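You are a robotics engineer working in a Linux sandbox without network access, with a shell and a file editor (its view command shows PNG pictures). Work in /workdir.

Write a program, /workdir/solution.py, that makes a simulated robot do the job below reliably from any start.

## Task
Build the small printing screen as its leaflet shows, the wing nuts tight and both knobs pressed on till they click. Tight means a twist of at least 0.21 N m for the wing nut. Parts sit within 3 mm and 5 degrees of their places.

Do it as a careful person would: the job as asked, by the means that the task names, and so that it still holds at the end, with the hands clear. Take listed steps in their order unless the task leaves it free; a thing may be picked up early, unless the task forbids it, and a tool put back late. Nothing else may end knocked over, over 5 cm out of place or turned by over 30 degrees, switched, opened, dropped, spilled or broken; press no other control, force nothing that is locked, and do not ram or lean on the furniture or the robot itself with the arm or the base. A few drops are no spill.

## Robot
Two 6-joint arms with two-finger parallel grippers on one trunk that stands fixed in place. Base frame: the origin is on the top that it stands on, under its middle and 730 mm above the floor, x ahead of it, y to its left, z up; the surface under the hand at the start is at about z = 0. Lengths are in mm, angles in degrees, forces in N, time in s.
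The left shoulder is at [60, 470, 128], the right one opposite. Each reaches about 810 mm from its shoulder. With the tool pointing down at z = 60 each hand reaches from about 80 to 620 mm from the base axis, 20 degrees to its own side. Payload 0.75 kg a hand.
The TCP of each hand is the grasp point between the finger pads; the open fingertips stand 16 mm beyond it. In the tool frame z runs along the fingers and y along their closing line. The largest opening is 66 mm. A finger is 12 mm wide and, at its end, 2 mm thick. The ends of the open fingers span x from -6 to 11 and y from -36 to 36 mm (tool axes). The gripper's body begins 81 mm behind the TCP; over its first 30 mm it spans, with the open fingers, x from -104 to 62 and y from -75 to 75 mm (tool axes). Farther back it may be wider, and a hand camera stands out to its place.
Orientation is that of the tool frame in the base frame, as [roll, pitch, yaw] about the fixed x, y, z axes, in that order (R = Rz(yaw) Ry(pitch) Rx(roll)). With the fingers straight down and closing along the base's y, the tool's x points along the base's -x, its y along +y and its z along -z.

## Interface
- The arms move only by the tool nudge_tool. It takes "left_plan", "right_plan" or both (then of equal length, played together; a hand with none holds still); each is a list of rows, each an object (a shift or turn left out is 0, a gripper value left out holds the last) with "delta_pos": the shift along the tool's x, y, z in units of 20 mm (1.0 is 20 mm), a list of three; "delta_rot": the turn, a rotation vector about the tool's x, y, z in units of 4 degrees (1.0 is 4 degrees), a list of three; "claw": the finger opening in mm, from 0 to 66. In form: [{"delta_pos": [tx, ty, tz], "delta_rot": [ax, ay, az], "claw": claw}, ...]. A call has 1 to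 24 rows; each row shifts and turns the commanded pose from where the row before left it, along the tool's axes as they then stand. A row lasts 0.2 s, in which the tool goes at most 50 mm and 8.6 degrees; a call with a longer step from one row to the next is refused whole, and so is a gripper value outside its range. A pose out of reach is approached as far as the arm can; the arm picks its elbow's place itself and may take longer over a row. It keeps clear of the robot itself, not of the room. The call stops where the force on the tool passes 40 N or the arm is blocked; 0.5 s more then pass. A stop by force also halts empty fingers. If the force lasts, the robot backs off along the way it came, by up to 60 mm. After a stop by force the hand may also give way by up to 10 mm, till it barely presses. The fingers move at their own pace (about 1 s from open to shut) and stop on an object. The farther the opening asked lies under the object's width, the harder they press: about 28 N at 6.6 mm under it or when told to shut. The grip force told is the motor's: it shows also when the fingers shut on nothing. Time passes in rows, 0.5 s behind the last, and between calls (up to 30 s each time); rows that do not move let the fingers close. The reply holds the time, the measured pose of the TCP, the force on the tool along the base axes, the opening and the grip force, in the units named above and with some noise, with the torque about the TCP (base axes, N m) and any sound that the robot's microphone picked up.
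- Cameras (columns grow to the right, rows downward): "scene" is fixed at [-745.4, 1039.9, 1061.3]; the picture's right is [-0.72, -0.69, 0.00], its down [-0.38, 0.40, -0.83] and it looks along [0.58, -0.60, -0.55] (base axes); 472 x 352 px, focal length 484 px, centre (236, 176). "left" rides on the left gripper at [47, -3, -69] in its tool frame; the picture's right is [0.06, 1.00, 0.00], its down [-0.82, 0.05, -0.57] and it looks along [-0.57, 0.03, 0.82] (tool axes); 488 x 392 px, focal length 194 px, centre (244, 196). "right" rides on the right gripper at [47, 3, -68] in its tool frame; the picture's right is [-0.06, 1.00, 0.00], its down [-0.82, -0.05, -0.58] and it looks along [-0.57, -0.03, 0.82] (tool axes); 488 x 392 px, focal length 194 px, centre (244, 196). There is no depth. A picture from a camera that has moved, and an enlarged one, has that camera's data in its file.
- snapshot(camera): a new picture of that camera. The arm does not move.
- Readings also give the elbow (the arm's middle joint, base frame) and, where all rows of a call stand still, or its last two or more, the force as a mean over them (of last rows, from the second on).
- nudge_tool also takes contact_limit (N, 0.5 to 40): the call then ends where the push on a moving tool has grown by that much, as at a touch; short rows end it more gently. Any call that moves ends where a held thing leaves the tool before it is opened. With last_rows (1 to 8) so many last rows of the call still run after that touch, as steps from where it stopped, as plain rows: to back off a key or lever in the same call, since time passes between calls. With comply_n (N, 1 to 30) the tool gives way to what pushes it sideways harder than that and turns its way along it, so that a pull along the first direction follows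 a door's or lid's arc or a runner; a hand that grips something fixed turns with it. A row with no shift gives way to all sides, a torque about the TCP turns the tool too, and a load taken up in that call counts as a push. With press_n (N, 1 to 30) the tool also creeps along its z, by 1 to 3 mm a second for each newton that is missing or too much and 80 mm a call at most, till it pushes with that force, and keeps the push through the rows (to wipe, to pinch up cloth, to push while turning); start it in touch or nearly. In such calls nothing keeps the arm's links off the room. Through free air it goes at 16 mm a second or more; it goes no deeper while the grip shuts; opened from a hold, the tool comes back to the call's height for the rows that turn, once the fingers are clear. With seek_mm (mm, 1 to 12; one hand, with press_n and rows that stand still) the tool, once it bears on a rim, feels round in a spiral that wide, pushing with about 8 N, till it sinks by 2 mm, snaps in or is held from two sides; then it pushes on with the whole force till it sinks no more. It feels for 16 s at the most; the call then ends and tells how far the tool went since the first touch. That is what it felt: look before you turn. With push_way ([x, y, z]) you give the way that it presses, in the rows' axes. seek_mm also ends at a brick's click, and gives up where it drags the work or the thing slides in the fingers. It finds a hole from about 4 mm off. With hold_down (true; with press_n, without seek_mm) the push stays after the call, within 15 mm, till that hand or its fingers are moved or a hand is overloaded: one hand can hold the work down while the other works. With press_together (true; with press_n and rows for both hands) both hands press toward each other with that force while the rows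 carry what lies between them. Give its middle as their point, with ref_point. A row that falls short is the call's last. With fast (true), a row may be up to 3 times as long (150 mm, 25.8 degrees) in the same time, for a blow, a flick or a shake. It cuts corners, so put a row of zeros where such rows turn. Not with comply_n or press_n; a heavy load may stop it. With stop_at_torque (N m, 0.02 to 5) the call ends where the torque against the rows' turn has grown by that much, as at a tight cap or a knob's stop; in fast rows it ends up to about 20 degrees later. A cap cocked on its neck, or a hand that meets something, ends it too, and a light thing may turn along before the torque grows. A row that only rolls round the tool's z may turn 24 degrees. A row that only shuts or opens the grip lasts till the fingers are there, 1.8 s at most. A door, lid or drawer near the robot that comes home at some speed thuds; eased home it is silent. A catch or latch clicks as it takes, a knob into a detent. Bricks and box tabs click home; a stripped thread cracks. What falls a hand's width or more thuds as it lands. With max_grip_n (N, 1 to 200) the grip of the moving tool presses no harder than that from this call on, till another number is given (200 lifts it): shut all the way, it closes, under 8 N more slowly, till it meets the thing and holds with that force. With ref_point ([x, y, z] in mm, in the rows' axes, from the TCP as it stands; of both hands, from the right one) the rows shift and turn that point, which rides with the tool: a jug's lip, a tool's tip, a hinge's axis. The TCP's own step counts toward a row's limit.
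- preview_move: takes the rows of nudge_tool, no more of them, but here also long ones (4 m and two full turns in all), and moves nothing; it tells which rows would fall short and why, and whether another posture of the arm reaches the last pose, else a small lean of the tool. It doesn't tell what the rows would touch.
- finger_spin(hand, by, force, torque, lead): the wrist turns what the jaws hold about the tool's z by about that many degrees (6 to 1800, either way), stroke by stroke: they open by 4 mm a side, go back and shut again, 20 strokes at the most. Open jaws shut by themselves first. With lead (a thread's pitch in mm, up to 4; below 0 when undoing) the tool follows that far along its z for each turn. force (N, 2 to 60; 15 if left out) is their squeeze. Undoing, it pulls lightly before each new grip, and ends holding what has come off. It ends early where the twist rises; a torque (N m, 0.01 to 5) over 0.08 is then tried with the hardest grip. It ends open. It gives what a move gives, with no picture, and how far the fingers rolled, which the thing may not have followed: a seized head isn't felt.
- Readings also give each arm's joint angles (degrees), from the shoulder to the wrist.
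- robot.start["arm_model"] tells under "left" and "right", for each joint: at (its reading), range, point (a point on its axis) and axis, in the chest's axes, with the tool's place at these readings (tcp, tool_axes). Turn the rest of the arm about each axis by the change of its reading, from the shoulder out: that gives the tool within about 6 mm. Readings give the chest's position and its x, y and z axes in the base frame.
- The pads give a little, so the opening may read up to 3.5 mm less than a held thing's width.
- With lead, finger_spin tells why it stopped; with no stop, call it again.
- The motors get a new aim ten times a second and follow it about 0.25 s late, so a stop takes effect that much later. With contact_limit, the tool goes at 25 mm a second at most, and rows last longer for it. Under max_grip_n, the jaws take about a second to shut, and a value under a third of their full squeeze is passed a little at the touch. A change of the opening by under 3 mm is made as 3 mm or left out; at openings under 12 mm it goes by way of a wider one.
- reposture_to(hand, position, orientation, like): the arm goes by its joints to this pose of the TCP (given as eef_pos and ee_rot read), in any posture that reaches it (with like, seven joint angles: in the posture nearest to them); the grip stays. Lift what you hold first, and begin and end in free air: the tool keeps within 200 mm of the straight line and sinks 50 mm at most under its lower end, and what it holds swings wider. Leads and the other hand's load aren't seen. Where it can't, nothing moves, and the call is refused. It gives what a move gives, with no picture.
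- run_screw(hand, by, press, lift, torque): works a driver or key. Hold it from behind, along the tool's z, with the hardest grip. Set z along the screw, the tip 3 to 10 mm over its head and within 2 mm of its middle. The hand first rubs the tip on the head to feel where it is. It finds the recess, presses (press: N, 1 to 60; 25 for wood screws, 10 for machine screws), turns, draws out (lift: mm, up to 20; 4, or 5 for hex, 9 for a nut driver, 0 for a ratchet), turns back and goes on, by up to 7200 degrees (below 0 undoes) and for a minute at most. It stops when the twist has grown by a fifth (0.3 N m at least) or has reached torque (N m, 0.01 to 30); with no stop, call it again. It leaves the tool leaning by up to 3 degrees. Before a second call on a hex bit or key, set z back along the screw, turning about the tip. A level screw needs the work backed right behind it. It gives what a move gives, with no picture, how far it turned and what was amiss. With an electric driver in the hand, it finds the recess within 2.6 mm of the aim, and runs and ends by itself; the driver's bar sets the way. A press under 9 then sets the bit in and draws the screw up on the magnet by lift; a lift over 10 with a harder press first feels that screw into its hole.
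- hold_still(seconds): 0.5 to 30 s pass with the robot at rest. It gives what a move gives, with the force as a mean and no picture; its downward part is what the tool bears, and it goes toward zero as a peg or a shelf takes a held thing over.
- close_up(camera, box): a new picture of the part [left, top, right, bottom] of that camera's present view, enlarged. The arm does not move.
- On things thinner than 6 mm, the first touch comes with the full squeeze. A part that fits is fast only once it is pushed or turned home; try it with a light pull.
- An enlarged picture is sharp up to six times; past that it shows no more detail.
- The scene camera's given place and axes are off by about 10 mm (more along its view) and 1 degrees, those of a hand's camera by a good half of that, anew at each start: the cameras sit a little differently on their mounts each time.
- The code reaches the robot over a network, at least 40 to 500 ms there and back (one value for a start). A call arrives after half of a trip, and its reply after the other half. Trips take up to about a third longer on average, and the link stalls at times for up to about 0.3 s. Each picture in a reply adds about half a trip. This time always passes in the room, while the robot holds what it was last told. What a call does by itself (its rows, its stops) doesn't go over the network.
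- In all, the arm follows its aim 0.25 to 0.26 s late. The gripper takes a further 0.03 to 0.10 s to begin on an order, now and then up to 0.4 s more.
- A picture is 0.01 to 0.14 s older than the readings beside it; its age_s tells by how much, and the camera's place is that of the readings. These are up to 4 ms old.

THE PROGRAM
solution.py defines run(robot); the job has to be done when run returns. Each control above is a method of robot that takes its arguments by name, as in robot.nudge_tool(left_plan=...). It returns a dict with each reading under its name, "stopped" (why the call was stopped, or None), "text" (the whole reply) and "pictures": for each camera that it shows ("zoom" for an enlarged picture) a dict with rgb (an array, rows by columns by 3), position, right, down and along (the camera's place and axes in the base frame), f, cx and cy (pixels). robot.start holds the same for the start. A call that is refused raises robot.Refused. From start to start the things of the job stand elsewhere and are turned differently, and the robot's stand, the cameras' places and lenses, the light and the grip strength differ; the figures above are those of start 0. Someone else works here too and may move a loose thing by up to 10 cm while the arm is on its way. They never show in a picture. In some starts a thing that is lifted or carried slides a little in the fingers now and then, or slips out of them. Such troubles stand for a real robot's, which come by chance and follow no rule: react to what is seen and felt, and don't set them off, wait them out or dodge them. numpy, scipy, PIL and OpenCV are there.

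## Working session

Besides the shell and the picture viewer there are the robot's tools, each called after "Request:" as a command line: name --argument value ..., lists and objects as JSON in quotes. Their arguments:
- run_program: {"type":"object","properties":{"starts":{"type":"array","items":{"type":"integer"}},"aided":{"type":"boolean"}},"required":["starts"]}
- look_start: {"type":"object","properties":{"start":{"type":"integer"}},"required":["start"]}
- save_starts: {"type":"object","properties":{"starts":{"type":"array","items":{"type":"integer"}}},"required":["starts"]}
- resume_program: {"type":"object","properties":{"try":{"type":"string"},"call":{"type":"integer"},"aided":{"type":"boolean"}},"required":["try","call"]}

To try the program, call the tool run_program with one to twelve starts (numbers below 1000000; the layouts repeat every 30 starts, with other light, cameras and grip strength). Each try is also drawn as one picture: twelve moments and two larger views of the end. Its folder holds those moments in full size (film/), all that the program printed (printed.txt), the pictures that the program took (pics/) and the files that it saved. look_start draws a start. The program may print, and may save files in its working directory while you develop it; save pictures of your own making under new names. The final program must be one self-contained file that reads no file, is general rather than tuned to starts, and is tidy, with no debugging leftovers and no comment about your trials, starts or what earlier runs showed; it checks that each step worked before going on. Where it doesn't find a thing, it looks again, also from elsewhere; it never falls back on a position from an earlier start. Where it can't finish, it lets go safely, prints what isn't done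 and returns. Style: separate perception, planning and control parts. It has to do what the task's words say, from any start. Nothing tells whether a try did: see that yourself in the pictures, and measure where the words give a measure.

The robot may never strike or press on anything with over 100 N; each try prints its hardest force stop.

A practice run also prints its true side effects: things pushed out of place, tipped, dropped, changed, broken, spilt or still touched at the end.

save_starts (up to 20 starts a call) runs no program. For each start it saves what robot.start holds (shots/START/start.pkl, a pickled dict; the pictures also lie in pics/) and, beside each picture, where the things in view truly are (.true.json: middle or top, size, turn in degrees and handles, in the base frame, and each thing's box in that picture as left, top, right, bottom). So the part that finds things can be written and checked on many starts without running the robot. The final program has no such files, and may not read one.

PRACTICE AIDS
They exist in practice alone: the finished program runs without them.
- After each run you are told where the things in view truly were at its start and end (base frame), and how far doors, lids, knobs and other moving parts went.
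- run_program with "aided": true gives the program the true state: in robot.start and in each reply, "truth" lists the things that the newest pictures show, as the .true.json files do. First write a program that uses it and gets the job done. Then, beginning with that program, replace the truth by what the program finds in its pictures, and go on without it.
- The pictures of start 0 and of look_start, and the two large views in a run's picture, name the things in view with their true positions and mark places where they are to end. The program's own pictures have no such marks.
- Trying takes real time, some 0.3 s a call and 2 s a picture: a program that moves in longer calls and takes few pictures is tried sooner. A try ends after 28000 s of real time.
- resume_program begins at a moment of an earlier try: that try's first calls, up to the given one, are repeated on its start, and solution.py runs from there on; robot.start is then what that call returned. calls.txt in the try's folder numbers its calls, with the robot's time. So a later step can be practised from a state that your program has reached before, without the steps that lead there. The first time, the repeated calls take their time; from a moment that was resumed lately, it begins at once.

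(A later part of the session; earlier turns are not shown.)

```bash
cd /workdir && python3 dev/build.py dev/few.py dev/wrap.py && wc -l solution.py src/*.py && python3 -c "import ast;ast.parse(open('solution.py').read())" && cat dev/build.py dev/few.py dev/wrap.py
```

```text
  3309 solution.py
   182 src/a_geometry.py
   198 src/b_models.py
   192 src/b_parts.py
   157 src/c_edges.py
   118 src/d_calibration.py
    65 src/e_detect.py
   153 src/e_map.py
   243 src/e_stock.py
   173 src/f_paths.py
   189 src/g_grips.py
   368 src/g_plan.py
   251 src/h_arm.py
   602 src/i_skills.py
   316 src/j_job.py
  6516 total
import sys,glob,base64,os,re
parts=sorted(glob.glob('/workdir/src/*.py'))
extra=[a for a in sys.argv[1:] if a.endswith('.py')]
txt='\n\n'.join(open(p).read().rstrip('\n')+'\n' for p in parts)
open('/workdir/dev/sol.py','w').write(txt+'\n\ndef note(*a): pass\ndef keep(*a): pass\ndef checkpoint(*a): pass\n')
for a in sys.argv[1:]:
    if a.endswith('.bin'):
        n=int(os.path.basename(a).split('_')[1]); print('resume',a.split('/')[-2],'call',n)
        txt+=f"\nCALL0={n}\nSTATE={base64.b64encode(open(a,'rb').read())!r}\n"
for e in extra: txt+='\n\n'+open(e).read()
if 'final' in sys.argv:
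    txt=''.join(l for l in txt.splitlines(True) if not re.match(r'\s*(note|keep|checkpoint)\(',l))
if 'lib' not in sys.argv: open('/workdir/solution.py','w').write(txt)
MOST_SETBACKS=8
import pickle as _pk, traceback as _tb, io as _io, base64 as _b64, zlib as _zl
class _Proxy:
    def __init__(s,r): s._r=r; s.start=r.start; s.Refused=r.Refused; s.log=[]; s.f=open('replies.txt','w'); s.n=globals().get('CALL0',0); s.truth={}; s.clock=0
    def __getattr__(s,name):
        fn=getattr(s._r,name)
        def call(**kw):
            try: r=fn(**kw)
            except s._r.Refused as e:
                s.n+=1; s.f.write(f"{s.n} {name} REFUSED {e}\n"); raise
            s.n+=1; s.log.append((name,kw,{k:v for k,v in r.items() if k!='pictures'})); s.clock=r.get('clock') or getattr(s,'clock',0)
            if name not in('snapshot','close_up','preview_move'):
                keep=[l for l in r['text'].split('\n') if not any(l.startswith(p) for p in ('left_','right_','chest','clock'))]
                side='left' if 'left_plan' in kw or kw.get('hand')=='left' else 'right'
                s.f.write(f"{s.n} {name[:5]} {side[0]} t={r.get('clock')} n={len(kw.get(side+'_plan',[]))} { {k:v for k,v in kw.items() if 'plan' not in k and k not in ('like','hand')} or ''} p={r.get(side+'_eef_pos')} F={r.get(side+'_contact_force')} M={r.get(side+'_moment')} gap={r.get(side+'_finger_gap')} {r.get(side+'_finger_force')} {[l[:300] for l in keep if 'allow a turn' not in l and not l.startswith('truth')] or ''}\n"); s.f.flush()
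            return r
        return call
class _P(_pk.Pickler):
    def persistent_id(s,o):
        if isinstance(o,_Proxy): return 'robot'
        if isinstance(o,Kind): return 'kind:'+o.name
        if isinstance(o,type) and globals().get(o.__name__) is o and o.__module__==Kind.__module__: return 'class:'+o.__name__
class _U(_pk.Unpickler):
    def persistent_load(s,k):
        if k=='robot': return globals().get('PROXY')
        if k.startswith('kind:'): return [x for x in LEAFLET_ORDER if x.name==k[5:]][0]
        return globals()[k[6:]]
def _plain(o):
    if isinstance(o,_Proxy): return ('@robot',)
    if isinstance(o,Kind): return ('@kind',o.name)
    if id(o) in _memo: return ('@ref',id(o))
    if type(o).__name__ in globals() and hasattr(o,'__dict__') and not isinstance(o,np.ndarray):
        _memo.add(id(o)); return ('@obj',type(o).__name__,id(o),{k:_plain(v) for k,v in o.__dict__.items()})
    if isinstance(o,dict): return {k:_plain(v) for k,v in o.items() if k not in('truth','text','arm_model')}
    if isinstance(o,list): return [_plain(v) for v in o]
    if isinstance(o,tuple) and any(hasattr(v,'__dict__') and not isinstance(v,np.ndarray) for v in o): return ('@tuple',[_plain(v) for v in o])
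    if isinstance(o,np.ndarray) and o.size>50000 and o.dtype==np.float32: return np.round(o).astype(np.int16)
    return o
def _build(o):
    if isinstance(o,tuple) and o and isinstance(o[0],str):
        if o[0]=='@robot': return globals().get('PROXY')
        if o[0]=='@kind': return [x for x in LEAFLET_ORDER if x.name==o[1]][0]
        if o[0]=='@tuple': return tuple(_build(v) for v in o[1])
        if o[0]=='@ref': return _objs[o[1]]
        if o[0]=='@obj':
            x=object.__new__(globals()[o[1]]); _objs[o[2]]=x; x.__dict__.update({k:_build(v) for k,v in o[3].items()}); return x
    if isinstance(o,dict): return {k:_build(v) for k,v in o.items()}
    if isinstance(o,list): return [_build(v) for v in o]
    return o
_objs={}
def checkpoint(job,name=''):
    globals()['_memo']=set()
    try: open(f'ck_{PROXY.n:04d}_{name}.bin','wb').write(_zl.compress(_pk.dumps(_plain(job))))
    except Exception as e: note('CKFAIL',repr(e)[:100])
def restored(data=None):
    return _build(_pk.loads(_zl.decompress(data or _b64.b64decode(STATE))))
def note(*a):
    np.set_printoptions(precision=1,suppress=True,linewidth=200)
    PROXY.f.write('# '+' '.join(str(round(float(x),2)) if isinstance(x,(float,np.floating)) else str(x) for x in a)+'\n'); PROXY.f.flush()
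def keep(name,picture,*items):
    img=(255*(picture.rgb[...,::-1]/255.)**.8).astype(np.uint8)
    for j,(m,T) in enumerate(items):
        X,al,w=edge_samples(picture,m,T,(),150)
        for p in picture.project(apply(T,X)): cv2.circle(img,tuple(int(round((v-.5)*16)) for v in p),12,[(0,0,255),(255,0,255),(0,255,255),(255,80,0)][j%4],-1,cv2.LINE_AA,4)
    cv2.putText(img,f'{PROXY.n} {name}',(3,14),0,.5,(0,255,255)); cv2.imwrite(f'k_{PROXY.n:04d}_{name}.jpg',img)
    _pk.dump((picture.camera,picture.tool if hasattr(picture,'tool') else None,[T for m,T in items]),open(f'k_{PROXY.n:04d}_{name}.pkl','wb'))
_run=globals().get('run')
def run(robot):
    P=_Proxy(robot); globals()['PROXY']=P
    try: _run(P)
    except Exception: print(_tb.format_exc()[-700:]); P.f.write(_tb.format_exc())
    finally: _pk.dump(P.log,open('calls.pkl','wb'))
```

Request:
run_program --starts '[77,32,34,36,39,40,43,44]'

```text
start 77: the program ran to its end; ended at 2771 s after 1822 calls; force stops 0; side effects: none; picture: runs/069_start77/film.png
truly, at the start (base frame, mm): stencil panel middle [245.0, -94.0, 15.0], turned 15.0 degrees; long frame bar middle [483.0, 14.0, 10.0], turned 84.0 degrees; short frame bar middle [328.0, -322.0, 16.0], turned -10.0 degrees; long frame bar middle [304.0, 156.0, 10.0], turned -1.0 degrees; short frame bar middle [539.0, -384.0, 16.0], turned 133.0 degrees; washer middle [367.0, 316.0, 18.0], turned -68.0 degrees; washer middle [390.0, 260.0, 18.0], turned -68.0 degrees; washer middle [432.0, 342.0, 18.0], turned -68.0 degrees; washer middle [454.0, 286.0, 18.0], turned -68.0 degrees; lifting knob middle [236.0, -465.0, 15.0], turned -170.0 degrees; lifting knob middle [182.0, -609.0, 15.0], turned 71.0 degrees; wing nut middle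 [484.0, -216.0, 7.0], turned -82.0 degrees; wing nut middle [310.0, -259.0, 7.0], turned -29.0 degrees; wing nut middle [301.0, -494.0, 7.0], turned 0.0 degrees; washer rest middle [411.0, 301.0, 9.0], turned -68.0 degrees; screen leaflet middle [655.0, -34.0, 133.0], turned -92.0 degrees
truly, at the end (base frame, mm): stencil panel middle [306.0, -5.0, 15.0], turned 86.0 degrees; long frame bar middle [392.0, -11.0, 12.0], turned 85.0 degrees; short frame bar middle [297.0, -120.0, 18.0], turned -5.0 degrees; long frame bar middle [220.0, 2.0, 12.0], turned 86.0 degrees; short frame bar middle [314.0, 112.0, 18.0], turned -4.0 degrees; washer middle [383.0, -127.0, 23.0], turned -161.0 degrees; washer middle [400.0, 105.0, 23.0], turned -135.0 degrees; lifting knob middle [297.0, -120.0, 37.0], turned -107.0 degrees; lifting knob middle [314.0, 112.0, 37.0], turned -50.0 degrees; wing nut middle [400.0, 105.0, 33.0], turned 75.0 degrees; wing nut middle [229.0, 117.0, 33.0], turned 45.0 degrees; wing nut middle [383.0, -127.0, 33.0], turned -17.0 degrees; wing nut middle [211.0, -114.0, 33.0], turned 167.0 degrees; can middle [450.0, 468.0, 68.0], turned -90.0 degrees; washer rest middle [411.0, 301.0, 9.0], turned -68.0 degrees; calico middle [298.0, 523.0, 1.0], its own corners [[214.0, 611.0, 1.0], [209.0, 444.0, 1.0], [376.0, 437.0, 1.0], [382.0, 604.0, 1.0]], 100% lying open
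truly, parts that move: glue can nozzle slides from 0 (shut) to 3 (open) mm: -0 at the start, -0 to -0 on the way, -0 at the end
Trying again: a wing nut is not where it was.
Trying again: no wing nut is in sight and within reach.
Trying again: no knob is in sight and within reach.

start 32: the program ran to its end; ended at 2415 s after 1683 calls; force stops 0; side effects: none; picture: runs/069_start32/film.png
truly, at the start (base frame, mm): stencil panel middle [264.0, 31.0, 15.0], turned -180.0 degrees; long frame bar middle [398.0, 215.0, 10.0], turned -5.0 degrees; short frame bar middle [340.0, -187.0, 16.0], turned 11.0 degrees; long frame bar middle [410.0, 283.0, 10.0], turned 2.0 degrees; short frame bar middle [212.0, -263.0, 16.0], turned 3.0 degrees; washer middle [332.0, 446.0, 18.0], turned -95.0 degrees; washer middle [327.0, 386.0, 18.0], turned -95.0 degrees; washer middle [402.0, 440.0, 18.0], turned -95.0 degrees; washer middle [397.0, 380.0, 18.0], turned -95.0 degrees; lifting knob middle [247.0, -379.0, 15.0], turned -110.0 degrees; lifting knob middle [352.0, -273.0, 15.0], turned -95.0 degrees; wing nut middle [444.0, -80.0, 7.0], turned 175.0 degrees; wing nut middle [578.0, -271.0, 7.0], turned 162.0 degrees; wing nut middle [418.0, -475.0, 7.0], turned -128.0 degrees; wing nut middle [310.0, -399.0, 7.0], turned -99.0 degrees; screen leaflet middle [670.0, 51.0, 133.0], turned -88.0 degrees
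truly, at the end (base frame, mm): stencil panel middle [287.0, -3.0, 15.0], turned -95.0 degrees; long frame bar middle [372.0, -9.0, 12.0], turned 85.0 degrees; short frame bar middle [295.0, 114.0, 18.0], turned -5.0 degrees; long frame bar middle [201.0, 4.0, 12.0], turned 86.0 degrees; short frame bar middle [277.0, -118.0, 18.0], turned -5.0 degrees; washer middle [363.0, -125.0, 23.0], turned -132.0 degrees; washer middle [192.0, -112.0, 23.0], turned -44.0 degrees; washer middle [210.0, 120.0, 23.0], turned -160.0 degrees; lifting knob middle [295.0, 114.0, 37.0], turned 179.0 degrees; lifting knob middle [277.0, -118.0, 37.0], turned -76.0 degrees; wing nut middle [382.0, 106.0, 33.0], turned 77.0 degrees; wing nut middle [210.0, 120.0, 33.0], turned 42.0 degrees; wing nut middle [192.0, -111.0, 33.0], turned 19.0 degrees; wing nut middle [363.0, -125.0, 33.0], turned -57.0 degrees; glue can nozzle middle [450.0, 568.0, 147.0], slid to -0.0 (shut 0.0, open 3.0); washer rest middle [364.0, 413.0, 9.0], turned -95.0 degrees
truly, parts that move: glue can nozzle slides from 0 (shut) to 3 (open) mm: -0 at the start, -0 to -0 on the way, -0 at the end

start 34: the program ran to its end; ended at 2113 s after 1743 calls; force stops 0; side effects: none; picture: runs/069_start34/film.png
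truly, at the start (base frame, mm): stencil panel middle [413.0, 32.0, 15.0], turned 76.0 degrees; long frame bar middle [167.0, 2.0, 10.0], turned -115.0 degrees; short frame bar middle [436.0, -167.0, 16.0], turned -11.0 degrees; long frame bar middle [342.0, 279.0, 10.0], turned 6.0 degrees; short frame bar middle [400.0, -248.0, 16.0], turned 3.0 degrees; washer middle [332.0, 466.0, 18.0], turned -112.0 degrees; washer middle [309.0, 411.0, 18.0], turned -112.0 degrees; washer middle [397.0, 439.0, 18.0], turned -112.0 degrees; washer middle [374.0, 384.0, 18.0], turned -112.0 degrees; lifting knob middle [251.0, -259.0, 15.0], turned 47.0 degrees; lifting knob middle [460.0, -482.0, 15.0], turned -103.0 degrees; wing nut middle [254.0, -373.0, 7.0], turned -25.0 degrees; washer rest middle [353.0, 425.0, 9.0], turned -112.0 degrees; screen leaflet middle [684.0, 20.0, 133.0], turned -90.0 degrees; can middle [450.0, 568.0, 68.0], turned -90.0 degrees
truly, at the end (base frame, mm): stencil panel middle [376.0, 11.0, 15.0], turned 77.0 degrees; long frame bar middle [460.0, -7.0, 12.0], turned -103.0 degrees; short frame bar middle [402.0, 125.0, 18.0], turned 167.0 degrees; long frame bar middle [293.0, 31.0, 12.0], turned -103.0 degrees; short frame bar middle [350.0, -101.0, 18.0], turned -13.0 degrees; washer middle [486.0, 105.0, 23.0], turned -119.0 degrees; washer middle [318.0, 144.0, 23.0], turned -153.0 degrees; lifting knob middle [402.0, 125.0, 37.0], turned 57.0 degrees; lifting knob middle [350.0, -101.0, 37.0], turned -51.0 degrees; wing nut middle [318.0, 143.0, 33.0], turned 65.0 degrees; wing nut middle [486.0, 105.0, 33.0], turned 66.0 degrees; washer rest middle [353.0, 425.0, 9.0], turned -113.0 degrees; can middle [450.0, 568.0, 68.0], turned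 -90.0 degrees; calico middle [298.0, 623.0, 1.0], its own corners [[215.0, 711.0, 1.0], [210.0, 544.0, 1.0], [376.0, 537.0, 1.0], [382.0, 704.0, 1.0]], 100% lying open; tray middle [460.0, 668.0, 10.0], turned -90.0 degrees
truly, parts that move: glue can nozzle slides from 0 (shut) to 3 (open) mm: -0 at the start, -0 to -0 on the way, -0 at the end
Trying again: a wing nut sits askew in the fingers.

start 36: the program ran to its end; ended at 2879 s after 1911 calls; force stops 0; side effects: none; picture: runs/069_start36/film.png
truly, at the start (base frame, mm): stencil panel middle [321.0, 23.0, 15.0], turned -90.0 degrees; long frame bar middle [378.0, 191.0, 10.0], turned -1.0 degrees; short frame bar middle [494.0, -297.0, 16.0], turned -136.0 degrees; long frame bar middle [303.0, 291.0, 10.0], turned -9.0 degrees; short frame bar middle [206.0, -298.0, 16.0], turned 170.0 degrees; washer middle [310.0, 468.0, 18.0], turned -86.0 degrees; washer middle [314.0, 408.0, 18.0], turned -86.0 degrees; washer middle [380.0, 473.0, 18.0], turned -86.0 degrees; washer middle [384.0, 413.0, 18.0], turned -86.0 degrees; lifting knob middle [497.0, 74.0, 15.0], turned -8.0 degrees; lifting knob middle [299.0, -225.0, 15.0], turned -31.0 degrees; wing nut middle [317.0, -168.0, 7.0], turned 53.0 degrees; wing nut middle [356.0, -383.0, 7.0], turned -162.0 degrees; wing nut middle [471.0, -108.0, 7.0], turned -170.0 degrees; washer rest middle [347.0, 440.0, 9.0], turned -86.0 degrees; glue can nozzle middle [450.0, 568.0, 147.0], slid to -0.0 (shut 0.0, open 3.0)
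truly, at the end (base frame, mm): stencil panel middle [324.0, 11.0, 15.0], turned -93.0 degrees; long frame bar middle [237.0, 16.0, 12.0], turned -93.0 degrees; short frame bar middle [318.0, -105.0, 18.0], turned 177.0 degrees; long frame bar middle [410.0, 6.0, 12.0], turned 87.0 degrees; short frame bar middle [329.0, 128.0, 18.0], turned -3.0 degrees; washer middle [403.0, -109.0, 23.0], turned -173.0 degrees; washer middle [415.0, 123.0, 23.0], turned -152.0 degrees; washer middle [243.0, 132.0, 23.0], turned -148.0 degrees; lifting knob middle [329.0, 128.0, 37.0], turned -38.0 degrees; lifting knob middle [318.0, -105.0, 37.0], turned -34.0 degrees; wing nut middle [244.0, 131.0, 33.0], turned 43.0 degrees; wing nut middle [404.0, -109.0, 33.0], turned -9.0 degrees; wing nut middle [232.0, -100.0, 33.0], turned -16.0 degrees; wing nut middle [416.0, 123.0, 33.0], turned 78.0 degrees; glue can nozzle middle [450.0, 568.0, 147.0], slid to -0.0 (shut 0.0, open 3.0); washer rest middle [347.0, 440.0, 9.0], turned -86.0 degrees
truly, parts that move: glue can nozzle slides from 0 (shut) to 3 (open) mm: -0 at the start, -0 to -0 on the way, -0 at the end
Trying again: a washer is not where it was.
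Trying again: no wing nut is in sight and within reach.

start 39: the program ran to its end; ended at 2366 s after 1845 calls; force stops 0; side effects: none; picture: runs/069_start39/film.png
truly, at the start (base frame, mm): stencil panel middle [362.0, -45.0, 15.0], turned -79.0 degrees; long frame bar middle [340.0, 152.0, 10.0], turned 6.0 degrees; short frame bar middle [431.0, -241.0, 16.0], turned 2.0 degrees; long frame bar middle [368.0, 231.0, 10.0], turned -176.0 degrees; short frame bar middle [361.0, -385.0, 16.0], turned -39.0 degrees; washer middle [280.0, 377.0, 18.0], turned -77.0 degrees; washer middle [293.0, 318.0, 18.0], turned -77.0 degrees; washer middle [348.0, 393.0, 18.0], turned -77.0 degrees; washer middle [362.0, 334.0, 18.0], turned -77.0 degrees; lifting knob middle [266.0, -522.0, 15.0], turned -128.0 degrees; lifting knob middle [624.0, -437.0, 15.0], turned -138.0 degrees; wing nut middle [496.0, -532.0, 7.0], turned 74.0 degrees; wing nut middle [172.0, -363.0, 7.0], turned 146.0 degrees; wing nut middle [155.0, -310.0, 7.0], turned -114.0 degrees; wing nut middle [541.0, -307.0, 7.0], turned 65.0 degrees; washer rest middle [321.0, 355.0, 9.0], turned -77.0 degrees
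truly, at the end (base frame, mm): stencil panel middle [373.0, -45.0, 15.0], turned -74.0 degrees; long frame bar middle [457.0, -22.0, 12.0], turned 106.0 degrees; short frame bar middle [405.0, -157.0, 18.0], turned 16.0 degrees; long frame bar middle [290.0, -68.0, 12.0], turned 106.0 degrees; short frame bar middle [342.0, 66.0, 18.0], turned -165.0 degrees; washer middle [322.0, -180.0, 23.0], turned -5.0 degrees; washer middle [425.0, 90.0, 23.0], turned -123.0 degrees; lifting knob middle [405.0, -157.0, 37.0], turned -86.0 degrees; lifting knob middle [342.0, 66.0, 37.0], turned -57.0 degrees; wing nut middle [424.0, 90.0, 33.0], turned 62.0 degrees; wing nut middle [322.0, -180.0, 33.0], turned -82.0 degrees; can middle [450.0, 518.0, 68.0], turned -90.0 degrees; washer rest middle [321.0, 355.0, 9.0], turned -77.0 degrees; calico middle [298.0, 573.0, 1.0], its own corners [[214.0, 661.0, 1.0], [209.0, 494.0, 1.0], [376.0, 487.0, 1.0], [382.0, 654.0, 1.0]], 100% lying open; tray middle [460.0, 618.0, 10.0], turned -90.0 degrees
truly, parts that move: glue can nozzle slides from 0 (shut) to 3 (open) mm: -0 at the start, -0 to -0 on the way, -0 at the end
Trying again: a short bar has been moved.
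Trying again: stopped in row 12 (left hand): the held thing left the tool; the commanded pose is now the measured one.

start 40: the program ran to its end; ended at 3164 s after 2152 calls; force stops 0; side effects: none; picture: runs/069_start40/film.png
truly, at the start (base frame, mm): stencil panel middle [313.0, -61.0, 15.0], turned -93.0 degrees; long frame bar middle [393.0, 128.0, 10.0], turned 4.0 degrees; short frame bar middle [483.0, -46.0, 16.0], turned 89.0 degrees; long frame bar middle [349.0, 211.0, 10.0], turned 8.0 degrees; short frame bar middle [429.0, -394.0, 16.0], turned -165.0 degrees; washer middle [292.0, 378.0, 18.0], turned -107.0 degrees; washer middle [275.0, 320.0, 18.0], turned -107.0 degrees; washer middle [359.0, 357.0, 18.0], turned -107.0 degrees; washer middle [342.0, 300.0, 18.0], turned -107.0 degrees; lifting knob middle [492.0, -497.0, 15.0], turned -34.0 degrees; lifting knob middle [310.0, -518.0, 15.0], turned 142.0 degrees; wing nut middle [152.0, -261.0, 7.0], turned -105.0 degrees; wing nut middle [385.0, -530.0, 7.0], turned 176.0 degrees; wing nut middle [465.0, -190.0, 7.0], turned -97.0 degrees; screen leaflet middle [647.0, -15.0, 133.0], turned -89.0 degrees; washer rest middle [317.0, 339.0, 9.0], turned -107.0 degrees
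truly, at the end (base frame, mm): stencil panel middle [287.0, -78.0, 15.0], turned -96.0 degrees; long frame bar middle [201.0, -70.0, 12.0], turned -96.0 degrees; short frame bar middle [298.0, 37.0, 18.0], turned -6.0 degrees; long frame bar middle [372.0, -88.0, 12.0], turned -96.0 degrees; short frame bar middle [274.0, -194.0, 18.0], turned 174.0 degrees; washer middle [360.0, -203.0, 23.0], turned -147.0 degrees; washer middle [384.0, 28.0, 23.0], turned -141.0 degrees; lifting knob middle [274.0, -194.0, 37.0], turned 22.0 degrees; lifting knob middle [298.0, 37.0, 37.0], turned -170.0 degrees; wing nut middle [189.0, -185.0, 33.0], turned 11.0 degrees; wing nut middle [360.0, -203.0, 33.0], turned -57.0 degrees; wing nut middle [213.0, 46.0, 33.0], turned 159.0 degrees; wing nut middle [384.0, 28.0, 33.0], turned 52.0 degrees; glue can nozzle middle [450.0, 468.0, 147.0], slid to -0.0 (shut 0.0, open 3.0); can middle [450.0, 468.0, 68.0], turned -90.0 degrees; washer rest middle [317.0, 339.0, 9.0], turned -107.0 degrees
truly, parts that move: glue can nozzle slides from 0 (shut) to 3 (open) mm: -0 at the start, -0 to -0 on the way, -0 at the end
Trying again: a long bar is not where it was.
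Trying again: a wing nut sits askew in the fingers.

start 43: the program ran to its end; ended at 2267 s after 1844 calls; force stops 0; side effects: none; picture: runs/069_start43/film.png
truly, at the start (base frame, mm): stencil panel middle [383.0, 51.0, 15.0], turned 171.0 degrees; long frame bar middle [383.0, 230.0, 10.0], turned 2.0 degrees; short frame bar middle [423.0, -145.0, 16.0], turned -13.0 degrees; long frame bar middle [363.0, 307.0, 10.0], turned -5.0 degrees; short frame bar middle [474.0, -406.0, 16.0], turned -2.0 degrees; washer middle [226.0, 459.0, 18.0], turned -107.0 degrees; washer middle [209.0, 402.0, 18.0], turned -107.0 degrees; washer middle [293.0, 439.0, 18.0], turned -107.0 degrees; washer middle [276.0, 382.0, 18.0], turned -107.0 degrees; lifting knob middle [160.0, -354.0, 15.0], turned -173.0 degrees; lifting knob middle [626.0, -293.0, 15.0], turned 136.0 degrees; wing nut middle [251.0, -166.0, 7.0], turned -85.0 degrees; wing nut middle [212.0, -362.0, 7.0], turned -120.0 degrees; wing nut middle [370.0, -238.0, 7.0], turned -46.0 degrees; wing nut middle [188.0, 15.0, 7.0], turned 137.0 degrees; washer rest middle [251.0, 421.0, 9.0], turned -107.0 degrees
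truly, at the end (base frame, mm): stencil panel middle [371.0, 60.0, 15.0], turned -103.0 degrees; long frame bar middle [455.0, 41.0, 12.0], turned -103.0 degrees; short frame bar middle [397.0, 173.0, 18.0], turned -13.0 degrees; long frame bar middle [287.0, 78.0, 12.0], turned 77.0 degrees; short frame bar middle [346.0, -54.0, 18.0], turned 167.0 degrees; washer middle [430.0, -72.0, 23.0], turned 64.0 degrees; washer middle [313.0, 191.0, 23.0], turned -144.0 degrees; washer middle [481.0, 153.0, 23.0], turned -124.0 degrees; lifting knob middle [397.0, 173.0, 37.0], turned 82.0 degrees; lifting knob middle [346.0, -54.0, 37.0], turned 96.0 degrees; wing nut middle [481.0, 154.0, 33.0], turned 69.0 degrees; wing nut middle [430.0, -72.0, 33.0], turned -74.0 degrees; wing nut middle [262.0, -35.0, 33.0], turned -16.0 degrees; wing nut middle [313.0, 192.0, 33.0], turned -116.0 degrees; glue can nozzle middle [450.0, 568.0, 147.0], slid to -0.0 (shut 0.0, open 3.0); can middle [450.0, 568.0, 68.0], turned -90.0 degrees
truly, parts that move: glue can nozzle slides from 0 (shut) to 3 (open) mm: -0 at the start, -0 to -0 on the way, -0 at the end

start 44: the program ran to its end; ended at 2584 s after 1631 calls; force stops 0; side effects: none; picture: runs/069_start44/film.png
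truly, at the start (base frame, mm): stencil panel middle [202.0, -64.0, 15.0], turned -106.0 degrees; long frame bar middle [353.0, 186.0, 10.0], turned 169.0 degrees; short frame bar middle [472.0, -244.0, 16.0], turned -90.0 degrees; long frame bar middle [413.0, 278.0, 10.0], turned -5.0 degrees; short frame bar middle [537.0, -94.0, 16.0], turned -99.0 degrees; washer middle [401.0, 430.0, 18.0], turned -101.0 degrees; washer middle [390.0, 371.0, 18.0], turned -101.0 degrees; washer middle [470.0, 417.0, 18.0], turned -101.0 degrees; washer middle [459.0, 358.0, 18.0], turned -101.0 degrees; lifting knob middle [403.0, -63.0, 15.0], turned -144.0 degrees; lifting knob middle [360.0, -484.0, 15.0], turned 42.0 degrees; wing nut middle [391.0, -366.0, 7.0], turned 53.0 degrees; wing nut middle [379.0, -167.0, 7.0], turned -51.0 degrees; wing nut middle [131.0, -301.0, 7.0], turned -91.0 degrees; wing nut middle [487.0, -525.0, 7.0], turned 145.0 degrees; washer rest middle [430.0, 394.0, 9.0], turned -101.0 degrees
truly, at the end (base frame, mm): stencil panel middle [287.0, -6.0, 15.0], turned -95.0 degrees; long frame bar middle [201.0, 2.0, 12.0], turned 85.0 degrees; short frame bar middle [276.0, -122.0, 18.0], turned 174.0 degrees; long frame bar middle [373.0, -15.0, 12.0], turned 85.0 degrees; short frame bar middle [298.0, 109.0, 18.0], turned 175.0 degrees; washer middle [383.0, 101.0, 23.0], turned -136.0 degrees; washer middle [362.0, -130.0, 23.0], turned -118.0 degrees; washer middle [212.0, 117.0, 23.0], turned -143.0 degrees; lifting knob middle [298.0, 109.0, 37.0], turned -37.0 degrees; lifting knob middle [276.0, -122.0, 37.0], turned 94.0 degrees; wing nut middle [383.0, 101.0, 33.0], turned 73.0 degrees; wing nut middle [362.0, -130.0, 33.0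], turned -19.0 degrees; wing nut middle [212.0, 117.0, 33.0], turned 42.0 degrees; wing nut middle [191.0, -114.0, 33.0], turned -43.0 degrees; washer rest middle [430.0, 394.0, 9.0], turned -101.0 degrees; can middle [450.0, 568.0, 68.0], turned -90.0 degrees
truly, parts that move: glue can nozzle slides from 0 (shut) to 3 (open) mm: -0 at the start, -0 to -0 on the way, -0 at the end
```

```bash
cd /workdir && cat dev/o.sh dev/n.sh dev/st.py && python3 dev/st.py 069 2>&1 | tail -40
```

```text
#!/bin/bash
# overview of a run
dev/n.sh $1 0 99999 150 | grep -E "SETBACK|transfer|Error|shift|offset" | awk '{ if ($2=="transfer") {printf "; %s %s %s", $1,substr($3,1,1),$4} else if ($2=="offset") printf "."; else if ($2=="shift") printf "; %s shift",$1; else {$2="!!"; printf "; %s", substr($0,1,60)} } END {print ""}'
#!/bin/bash
# notes of a run with the number of the last call
awk '/^[0-9]/{n=$1} /^#/{$1=""; print n $0} /^(Trace|  File|[A-Za-z]*Error)/{print}' $(ls -d /workdir/runs/$1* | head -1)/replies.txt | sed 's/  */ /g; s/\[ /[/g; s/ \]/]/g; s/\.\([] ]\)/\1/g' | awk -v a=${2:-0} -v b=${3:-99999} '$1+0>=a && $1+0<=b || $1+0==0' | cut -c1-${4:-260}
import sys,glob,re,collections as C
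dips=C.defaultdict(list); sb=C.Counter(); n=0
for pre in sys.argv[1:]:
  for f in sorted(glob.glob(f'/workdir/runs/{pre}*/replies.txt')):
    kind=None; k=0; n+=1
    for l in open(f):
        if not l.startswith('#'): continue
        w=l.split()
        if w[1]=='transfer':
            if kind and k: dips[kind].append(k)
            kind=w[3]; k=0
        elif w[1]=='offset': k+=1
        elif w[1]=='SETBACK': sb[(kind,re.sub(r'\d+','',' '.join(w[2:]))[:60])]+=1
    if kind and k: dips[kind].append(k)
print(n,'runs')
for k,v in dips.items(): print(k,len(v),sorted(C.Counter(v).items()))
for k,v in sb.most_common(): print(v,k)
8 runs
long 16 [(1, 11), (2, 2), (3, 1), (5, 1), (9, 1)]
short 16 [(1, 12), (2, 2), (7, 2)]
washer 32 [(1, 24), (2, 6), (5, 1), (8, 1)]
wing 33 [(1, 29), (2, 3), (3, 1)]
knob 16 [(1, 11), (2, 3), (3, 2)]
2 ('wing', 'a wing nut sits askew in the fingers')
2 ('wing', 'no wing nut is in sight and within reach')
1 ('washer', 'a washer is not where it was')
1 ('short', 'a short bar has been moved')
1 ('washer', 'stopped in row  (left hand): the held thing left the tool; t')
1 ('long', 'a long bar is not where it was')
1 ('wing', 'a wing nut is not where it was')
1 ('knob', 'no knob is in sight and within reach')
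```

```bash
cd /workdir && cat src/j_job.py
```

```text
# ======================================================================================
# The job
# ======================================================================================

MOST_STEPS, MOST_SETBACKS, MOST_DARING = 120, 15, 12


class Job:
    def __init__(self, robot):
        self.robot, self.room, self.scene = robot, Room(), Scene()
        self.hands = {side: Hand(Arm(robot, side, self.room), self.scene) for side in SHOULDER}
        for hand in self.hands.values():
            hand.arm.pair = [each.arm for each in self.hands.values()]
        self.planner = Planner(self.scene, self.room)
        self.surveys, self.suspects, self.vain_places = 0, [], []

    def hand(self, side):
        """The hand that is to work next, with the other one out of its way."""
        self.hands[other(side)].park()
        self.hands[side].parked = False
        return self.hands[side]

    # ---- getting to know the robot and the table ----

    def find_stencil(self):
        """Roughly where the panel lies: by the first pictures, or else by a look over the table."""
        place = stencil_place([Picture(data, camera_pose(data)) for data in self.robot.start["pictures"].values()])
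        for side in SHOULDER:
            if place is None:
                place = stencil_place(self.pictures_from(side, survey_poses(side, SURVEY_VIEWS, 0)))
        if place is None:
            raise Missed("the panel is not in sight")
        return place

    def learn_camera_mount(self, arm):
        for opening in (36, 28, 44):
            arm.set_grip(opening)
            around_fingers = np.array([(x, y, z) for x, z in ((26, 16), (-22, 5)) for y in (-42, 42)])
            quality = arm.calibration.fit_mount(arm.enlarged(around_fingers, arm.calibration.given_mount), arm.gap)
            note('mount', quality)
            if quality > 0.75:
                break
        arm.set_grip(66)

    def look_from(self, hand, view):
        """A picture from a tool pose, or None where the arm doesn't get there."""
        try:
            if not hand.arm.in_step:
                hand.arm.sync()
            hand.arm.swing(view, rest=1)
        except Blocked as trouble:
            note('view blocked', trouble)
            return None
        return hand.arm.look()

    def calibrate_arms(self):
        """Learns both arms' errors by looking at the panel from many postures."""
        for hand in self.hands.values():
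            hand.park()
        centre, sightings = self.find_stencil(), []
        calibrations = [hand.arm.calibration for hand in self.hands.values()]
        for side in SHOULDER:
            self.learn_camera_mount(self.hand(side).arm)
            for view in panel_views(self.room, side, centre):
                picture = self.look_from(self.hands[side], view)
                fit = picture and find_panel(picture, self.scene.panel)
                if fit:
                    sightings.append(Sighting(self.hands[side].arm.calibration, picture.q, picture.camera, fit))
                    self.scene.panel, misses = calibrate(calibrations, sightings)
            note('calibrated', len(sightings), misses)
            self.room.joint_offsets[side] = self.hands[side].arm.calibration.errors[:6]
        if not sightings:
            raise Missed("the panel can't be made out")

    def pictures_from(self, side, views):
        """Pictures of the table from these tool poses."""
        hand = self.hand(side)
        hand.rise(115)
        hand.arm.set_grip(66)
        return [picture for picture in (self.look_from(hand, view) for view in views) if picture]

    def survey(self):
        """Looks over the whole table with both hands, from somewhat other places each time.

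        The right hand also looks outward, as far as the wall is found to leave room for it.
        """
        vary = (0, 1, -1)[self.surveys % 3]
        self.surveys += 1
        pictures = [picture for side in SHOULDER for picture in self.pictures_from(side, survey_poses(side, SURVEY_VIEWS, vary))]
        outer = survey_poses("right", OUTER_VIEWS, vary)
        while True:
            views = [view for view in outer if self.room.reachable("right", view, 20)]
            outer = [view for view in outer if not self.room.reachable("right", view, 20)]
            pictures += self.pictures_from("right", views) if views else []
            survey_table(self.scene, self.room, pictures)
            if not any(self.room.reachable("right", view, 20) for view in outer):
                break
        note('survey', self.scene.panel[:2, 3], yaw_of(self.scene.panel), 'wall', self.room.wall, *[f'{p.kind.name}{p.middle.round()}' for p in self.scene.loose()])

    # ---- single steps ----

    def inspect(self, part):
        """Looks closely at a roughly known part, and forgets it if it isn't there; tells whether it was.

        Where the fingers have gone in vain before, it must show more clearly.
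        """
        scene = self.scene
        p = np.r_[part.middle[:2], scene.floor_under(part.middle, [part]) + 5]
        views = {side: viewing_pose(self.room, side, p, p[2] + 75) for side in SHOULDER}
        side = min(views, key=lambda side: views[side][0] + 8 * self.hands[side].parked)
        scene.parts = [known for known in scene.parts if known is not part]
        doubt = 0.05 * min(sum(norm((p - place)[:2]) < 20 for place in self.vain_places), 3)
        found = views[side][0] < np.inf and self.hand(side).inspect(part, views[side][1], 0.5 + doubt)
        twins = (known for known in scene.parts if known.seen_closely and known.kind is part.kind)
        if found and all(norm(part.middle - twin.middle) > 8 for twin in twins):
            scene.parts.append(part)
            scene.adopt_seated()
        return part in scene.parts

    def check_suspects(self):
        """Looks at a place where something went wrong, till no more parts turn up there; tells whether it looked."""
        for kind, T in self.suspects:
            if all(norm((part.middle - T[:3, 3])[:2]) > 22 for part in self.scene.loose()):
                if not self.inspect(Part(kind, T, seen=False)):
                    self.suspects = [suspect for suspect in self.suspects if norm(suspect[1] - T) > 5]
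                return True
        return False

    def carry_out(self, transfer):
        hand, part, kind = self.hand(transfer.side), transfer.part, transfer.part.kind
        note('transfer', transfer.side, kind.name, part.middle, 'tilt', tilt_of(part.pose), '->', transfer.seat, transfer.goal[:3, 3], tilt_of(transfer.goal), 'cost', transfer.cost, 'leans', tilt_of(transfer.grip.tool_for(part.pose)), tilt_of(transfer.grip.tool_for(transfer.goal)))
        seat, origin, lifted = inverse(self.scene.panel) @ transfer.goal, part.pose, False
        try:
            hand.take(part, transfer.grip)
            lifted = True
            if transfer.seat is None:
                hand.put(transfer.goal, look=not transfer.grip.rough)
            else:
                hand.mount(transfer.seat, seat)
        except (Missed, Blocked) as trouble:
            self.learn_from_failure(transfer, origin, lifted, isinstance(trouble, Blocked))
            raise
        self.room.daring = 0.0
        if transfer.seat is None:
            self.planner.used_spots.append(apply(transfer.goal, kind.middle)[:2])
            part.pose = shift(*(part.middle - apply(transfer.goal, kind.middle))[:2]) @ transfer.at_rest
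            part.seen_closely = kind in BARS
        else:
            self.planner.used_spots.clear()

    def learn_from_failure(self, transfer, origin, lifted, blocked):
        """Makes that grip and seat less favoured, and marks the place where a small part may have been left.

        Where the hand did not get to the part, grips that are much like this one are less favoured too.
        """
        part, planner = transfer.part, self.planner
        planner.failed_poses += [(transfer.grip.tool_for(origin), reach) for reach in (9, 16, 26)[:3 if blocked and not lifted else 1]]
        planner.failed_seats += [(transfer.side, part.kind, transfer.seat)] * lifted
        if part.kind in SMALL_PARTS:
            part.seen_closely = part.seat is not None
            self.suspects.append((part.kind, levelled(transfer.goal if lifted else origin)))
            self.vain_places += [] if lifted else [origin[:3, 3]]

    def clear_away(self, part, reserved):
        """Takes a step toward having a part outside the reserved cells; tells whether there is a way."""
        if not part.seen_closely:
            self.inspect(part)
            return True
        transfer = self.planner.clearing(part, reserved)
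        if transfer:
            self.carry_out(transfer)
        return bool(transfer)

    def dare_more(self):
        """Lets the arms plan nearer to their limits; tells whether that was still possible."""
        possible = self.room.daring < MOST_DARING
        self.room.daring += 4 * possible
        return possible

    def free_seat(self, obstacles, kind):
        """Takes a step toward having the open seats free; from a part that can't be moved the panel is pulled away."""
        alone = [part.kind for part in obstacles] == [kind] and not self.suspects
        transfer = self.planner.mounting(obstacles[0]) if alone else None
        if transfer:
            self.carry_out(transfer)
        elif not any(self.clear_away(part, cells_under(self.scene.panel, 130, 100)) for part in obstacles) and not self.dare_more():
            self.shift_panel(obstacles)
            raise Missed(f"a {obstacles[0].kind.name} in the way could not be taken")

    def shift_panel(self, shunned=()):
        """Takes a step toward having the panel where both arms can work on it; tells whether there is a way."""
        plan = self.planner.panel_shift(shunned)
        if plan:
            pull, hit, swept = plan
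            note('shift', pull.side, self.scene.panel[:2, 3], yaw_of(self.scene.panel), '->', pull.goal[:2, 3], yaw_of(pull.goal), len(hit))
            if not any(self.clear_away(part, swept) for part in hit):
                self.hand(pull.side).pull_panel(pull.part, pull.grip, pull.goal)
                if hit:
                    raise Missed("the panel may have pushed a part along")
        return bool(plan)

    def tighten(self, nut):
        """One hand holds the frame down while the other one screws the nut on."""
        scene, place = self.scene, nut.pose[:3, 3]
        side = self.planner.turning_arm(scene.panel, nut.seat) or min(SHOULDER, key=lambda side: radius_of(side, place))
        hand, helper = self.hand(side), self.hands[other(side)]
        hand.travel(hand.over_nut(nut, 90, NUT_GRIP_HEIGHT + 25, -65), 44)
        steady = self.planner.steadying_pose(helper.side, scene.panel, place, scene.blocks())
        if steady is not None:
            helper.press_on(steady)
            helper.arm.dip(1, STEADYING_FORCE)
        hand.screw_down(nut, helper.keep_pressing if steady is not None else lambda: None)
        hand.rise()
        if steady is not None:
            helper.park()
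        if not hand.sits_right(nut):
            nut.fast = False
            raise Missed("a wing nut is not down on its washer")

    def press_home(self, knob):
        side, tool = self.planner.pressing_pose(knob)
        self.hand(side).press_knob(knob, tool)

    def advance(self, kind):
        """Does the next thing toward having all parts of this kind on the panel and fast."""
        scene, planner = self.scene, self.planner
        if kind in SMALL_PARTS and not planner.workable(scene.panel, SMALL_PARTS) and self.shift_panel():
            return
        for part in scene.mounted(kind):
            if not part.fast:
                return self.tighten(part) if kind is NUT else self.press_home(part)
        obstacles = sorted(planner.in_the_way(kind), key=lambda part: part.kind is kind)
        if obstacles:
            return self.free_seat(obstacles, kind)
        if self.check_suspects():
            return
        unknown = [part for part in scene.loose() if not part.seen_closely]
        for part in unknown:
            if part.kind is kind:
                return self.inspect(part)
        transfer = planner.next_transfer(kind)
        awkward = kind in BARS and scene.loose(kind) and (not transfer or transfer.cost > AWKWARD_COST)
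        if awkward and not planner.workable(scene.panel, LEAFLET_ORDER) and self.shift_panel():
            return
        if transfer:
            return self.carry_out(transfer)
        if unknown and (kind in SMALL_PARTS or scene.loose(kind)):
            return self.inspect(unknown[0])
        if scene.hints and kind in SMALL_PARTS and not scene.loose(kind):
            return self.inspect(scene.hints.pop(0))
        if not (scene.loose(kind) and self.dare_more()):
            self.vain_places.clear()
            raise Missed(f"no {kind.name} is in sight and within reach")

    def come_free(self):
        """Puts back what a hand holds, and gets both hands clear; one that is blocked will next try by its joints."""
        hands = sorted(self.hands.values(), key=lambda hand: hand.part is None)
        try:
            for hand in hands:
                hand.let_go()
            for hand in hands:
                hand.park()
        except Blocked:
            hand.arm.in_step = False
            raise

    def do_stage(self, kind):
        """Mounts all parts of a kind, starting afresh after a setback of any sort; tells whether it got done."""
        setbacks, upset = 0, False
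        for _ in range(MOST_STEPS):
            if not self.scene.unfinished_seats(kind) or setbacks > MOST_SETBACKS:
                break
            try:
                if upset:
                    self.come_free()
                    self.survey()
                    upset = False
                    continue
                checkpoint(self, kind.name.replace(' ', ''))
                self.advance(kind)
            except Exception as trouble:
                note('SETBACK', trouble, '' if isinstance(trouble, (Missed, Blocked)) else _tb.format_exc())
                print(f"Trying again: {trouble}.")
                setbacks, upset = setbacks + 1, not isinstance(trouble, Moved)
        return not self.scene.unfinished_seats(kind)

    def build(self):
        """Goes through the leaflet's steps as far as they can be done."""
        for kind in LEAFLET_ORDER:
            if not self.do_stage(kind):
                break

    def finish(self):
        """Lets go, draws both hands back, and tells what isn't done."""
        for _ in range(3):
            try:
                self.come_free()
                break
            except Blocked as trouble:
                print(f"The hands are not clear yet: {trouble}.")
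        for kind in LEAFLET_ORDER:
            missing = len(self.scene.unfinished_seats(kind))
            if missing:
                print(f"Not done: {missing} of the {kind.name}s.")


def run(robot):
    job = Job(robot)
    try:
        job.calibrate_arms()
        job.survey()
        job.build()
    except (Missed, Blocked) as trouble:
        print(f"Giving up: {trouble}.")
    finally:
        job.finish()
```

```bash
cd /workdir && dev/o.sh 069_start77; dev/o.sh 069_start36; dev/o.sh 069_start40; dev/n.sh 069_start77 0 9999 300 | grep -E "survey|SETBACK|inspect" | head -60
```

```text
; 158 l long.; 194 shift; 210 l long.; 254 r short.; 300 r short; 334 l short.; 386 l washer.; 414 l washer.; 445 l washer..; 491 l washer.; 544 r wing; 574 r wing; 600 r wing; 627 r wing; 654 r wing; 659 !! a wing nut is not where it was; 751 r wing.; 897 shift; 922 r wing.; 1067 r wing; 1100 l wing.; 1279 !! no wing nut is in sight and within reach; 1366 r wing; 1395 l wing..; 1581 r knob.; 1654 !! no knob is in sight and within reach; 1741 r knob...
; 151 l long.; 197 l long.; 251 r short..; 320 r short; 353 l short..; 445 l washer; 450 !! a washer is not where it was; 549 l washer.; 589 l washer.; 626 l washer; 658 r washer.; 694 l washer; 726 r washer.; 766 r wing; 795 r wing; 821 r wing; 847 r wing; 875 r wing.; 1031 r wing.; 1204 r wing; 1237 l wing.; 1405 !! no wing nut is in sight and within reach; 1499 r wing; 1525 r wing; 1552 r wing; 1579 r wing; 1607 r wing; 1638 l wing.; 1817 r knob.; 1861 l knob.
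; 154 l long.; 195 l long; 201 !! a long bar is not where it was; 288 l long; 318 r long.........; 527 r short.; 563 r short.......; 745 l washer.; 772 l washer.; 800 l washer; 833 r washer..; 887 l washer; 917 r washer.; 967 r wing; 995 r wing; 1022 r wing; 1050 r wing; 1077 r wing; 1104 r wing; 1130 r wing; 1156 r wing; 1185 r wing.; 1222 !! a wing nut sits askew in the fingers; 1328 r wing.; 1489 r wing.; 1654 r wing..; 1838 r wing; 1870 l wing.; 2054 r knob.; 2090 r knob..
155 survey [239.5 -94.1] 14.89 wall -682.0 long bar[477 13 11] long bar[298 155 5] short bar[322 -323 17] short bar[532 -385 19] knob[226 -468 15] washer[364 316 18] washer[430 342 18] knob[176 -612 15] washer[454 286 18] washer[388 260 18] wing nut[304 -258 9] wing nut[480 -218 9] wing nut[294 -494
374 inspect left washer [364 316 18.2] washer [-2.4 -0.5 -2.5] 0.88
378 inspect left washer [430 342 18.2] washer [-3.7 -0 -2.5] 0.68
382 inspect left washer [454 286 18.2] washer [-5.2 0.2 -2.5] 0.6
386 inspect left washer [388 260 18.2] washer [-4 -0.2 -2.1] 0.62
532 inspect right wing nut [304 -258 9] wing nut [0.5 -1.2 -2.3] 92.75
536 inspect right wing nut [480 -218 9] wing nut [-1.5 0.6 -1.3] 89.6
540 inspect right wing nut [294 -494 9] wing nut [1.4 -0.4 -2.1] 90.87
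544 inspect right wing nut [512 -558 9] wing nut [0.3 -1.1 0.7] 90.19
574 inspect right wing nut [388.8 -270.6 9] wing nut [0.6 -3.4 1] 0.16
600 inspect right wing nut [329.7 -309.7 9] wing nut [8.2 5.2 0.9] 0.23
627 inspect right wing nut [369.8 -230.3 9] wing nut [4.1 2.8 0.7] 0.15
654 inspect right wing nut [429.4 -310.3 9] wing nut [-0.2 7.2 1.5] 0.81
659 SETBACK a wing nut is not where it was
743 survey [289.4 -12.1] 79.74 wall -682.0 knob[226 -470 15] knob[166 -620 15] wing nut[360 -240 9] wing nut[429 -303 10] wing nut[389 -274 10]
747 inspect right wing nut [338 -304.5 9.9]
751 inspect right wing nut [360 -240 9] wing nut [-3.7 -4.3 0.9] 0.25
1095 inspect right wing nut [270.5 11.6 11] wing nut [-0.8 0.5 0.3] 0.34
1246 inspect right knob [226 -470 15] knob [3.5 3.9 -0.5] 0.17
1250 inspect right knob [166 -620 15] knob [10.9 9.8 0.3] 0.7
1258 inspect right wing nut [556 -622 9]
1264 inspect right wing nut [322 6 11]
1268 inspect right wing nut [312 -40 11]
1271 inspect right wing nut [292 -32 11]
1275 inspect right wing nut [252 6 11]
1279 inspect right wing nut [202 -192 9]
1279 SETBACK no wing nut is in sight and within reach
1362 survey [299.5 -2.3] 85.69 wall -682.0 knob[230 -466 15] wing nut[374 -228 9]
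1366 inspect right wing nut [374 -228 9] wing nut [-0.3 0.2 0.9] 0.07
1390 inspect right wing nut [269.5 -10.6 11] wing nut [-1.1 0.4 0.3] 0.43
1627 inspect right wing nut [554 -624 9]
1635 inspect right knob [252 94 17]
1639 inspect right wing nut [326 -28 11]
1643 inspect right wing nut [308 16 11]
1647 inspect right wing nut [330 20 11]
1651 inspect right wing nut [306 -22 11]
1654 inspect right wing nut [284 -18 11]
1654 SETBACK no knob is in sight and within reach
1737 survey [301.9 -3.8] 85.19 wall -682.0 knob[176 -612 15]
1741 inspect right knob [176 -612 15] knob [-0.7 2.5 -0.2] 1.5
```

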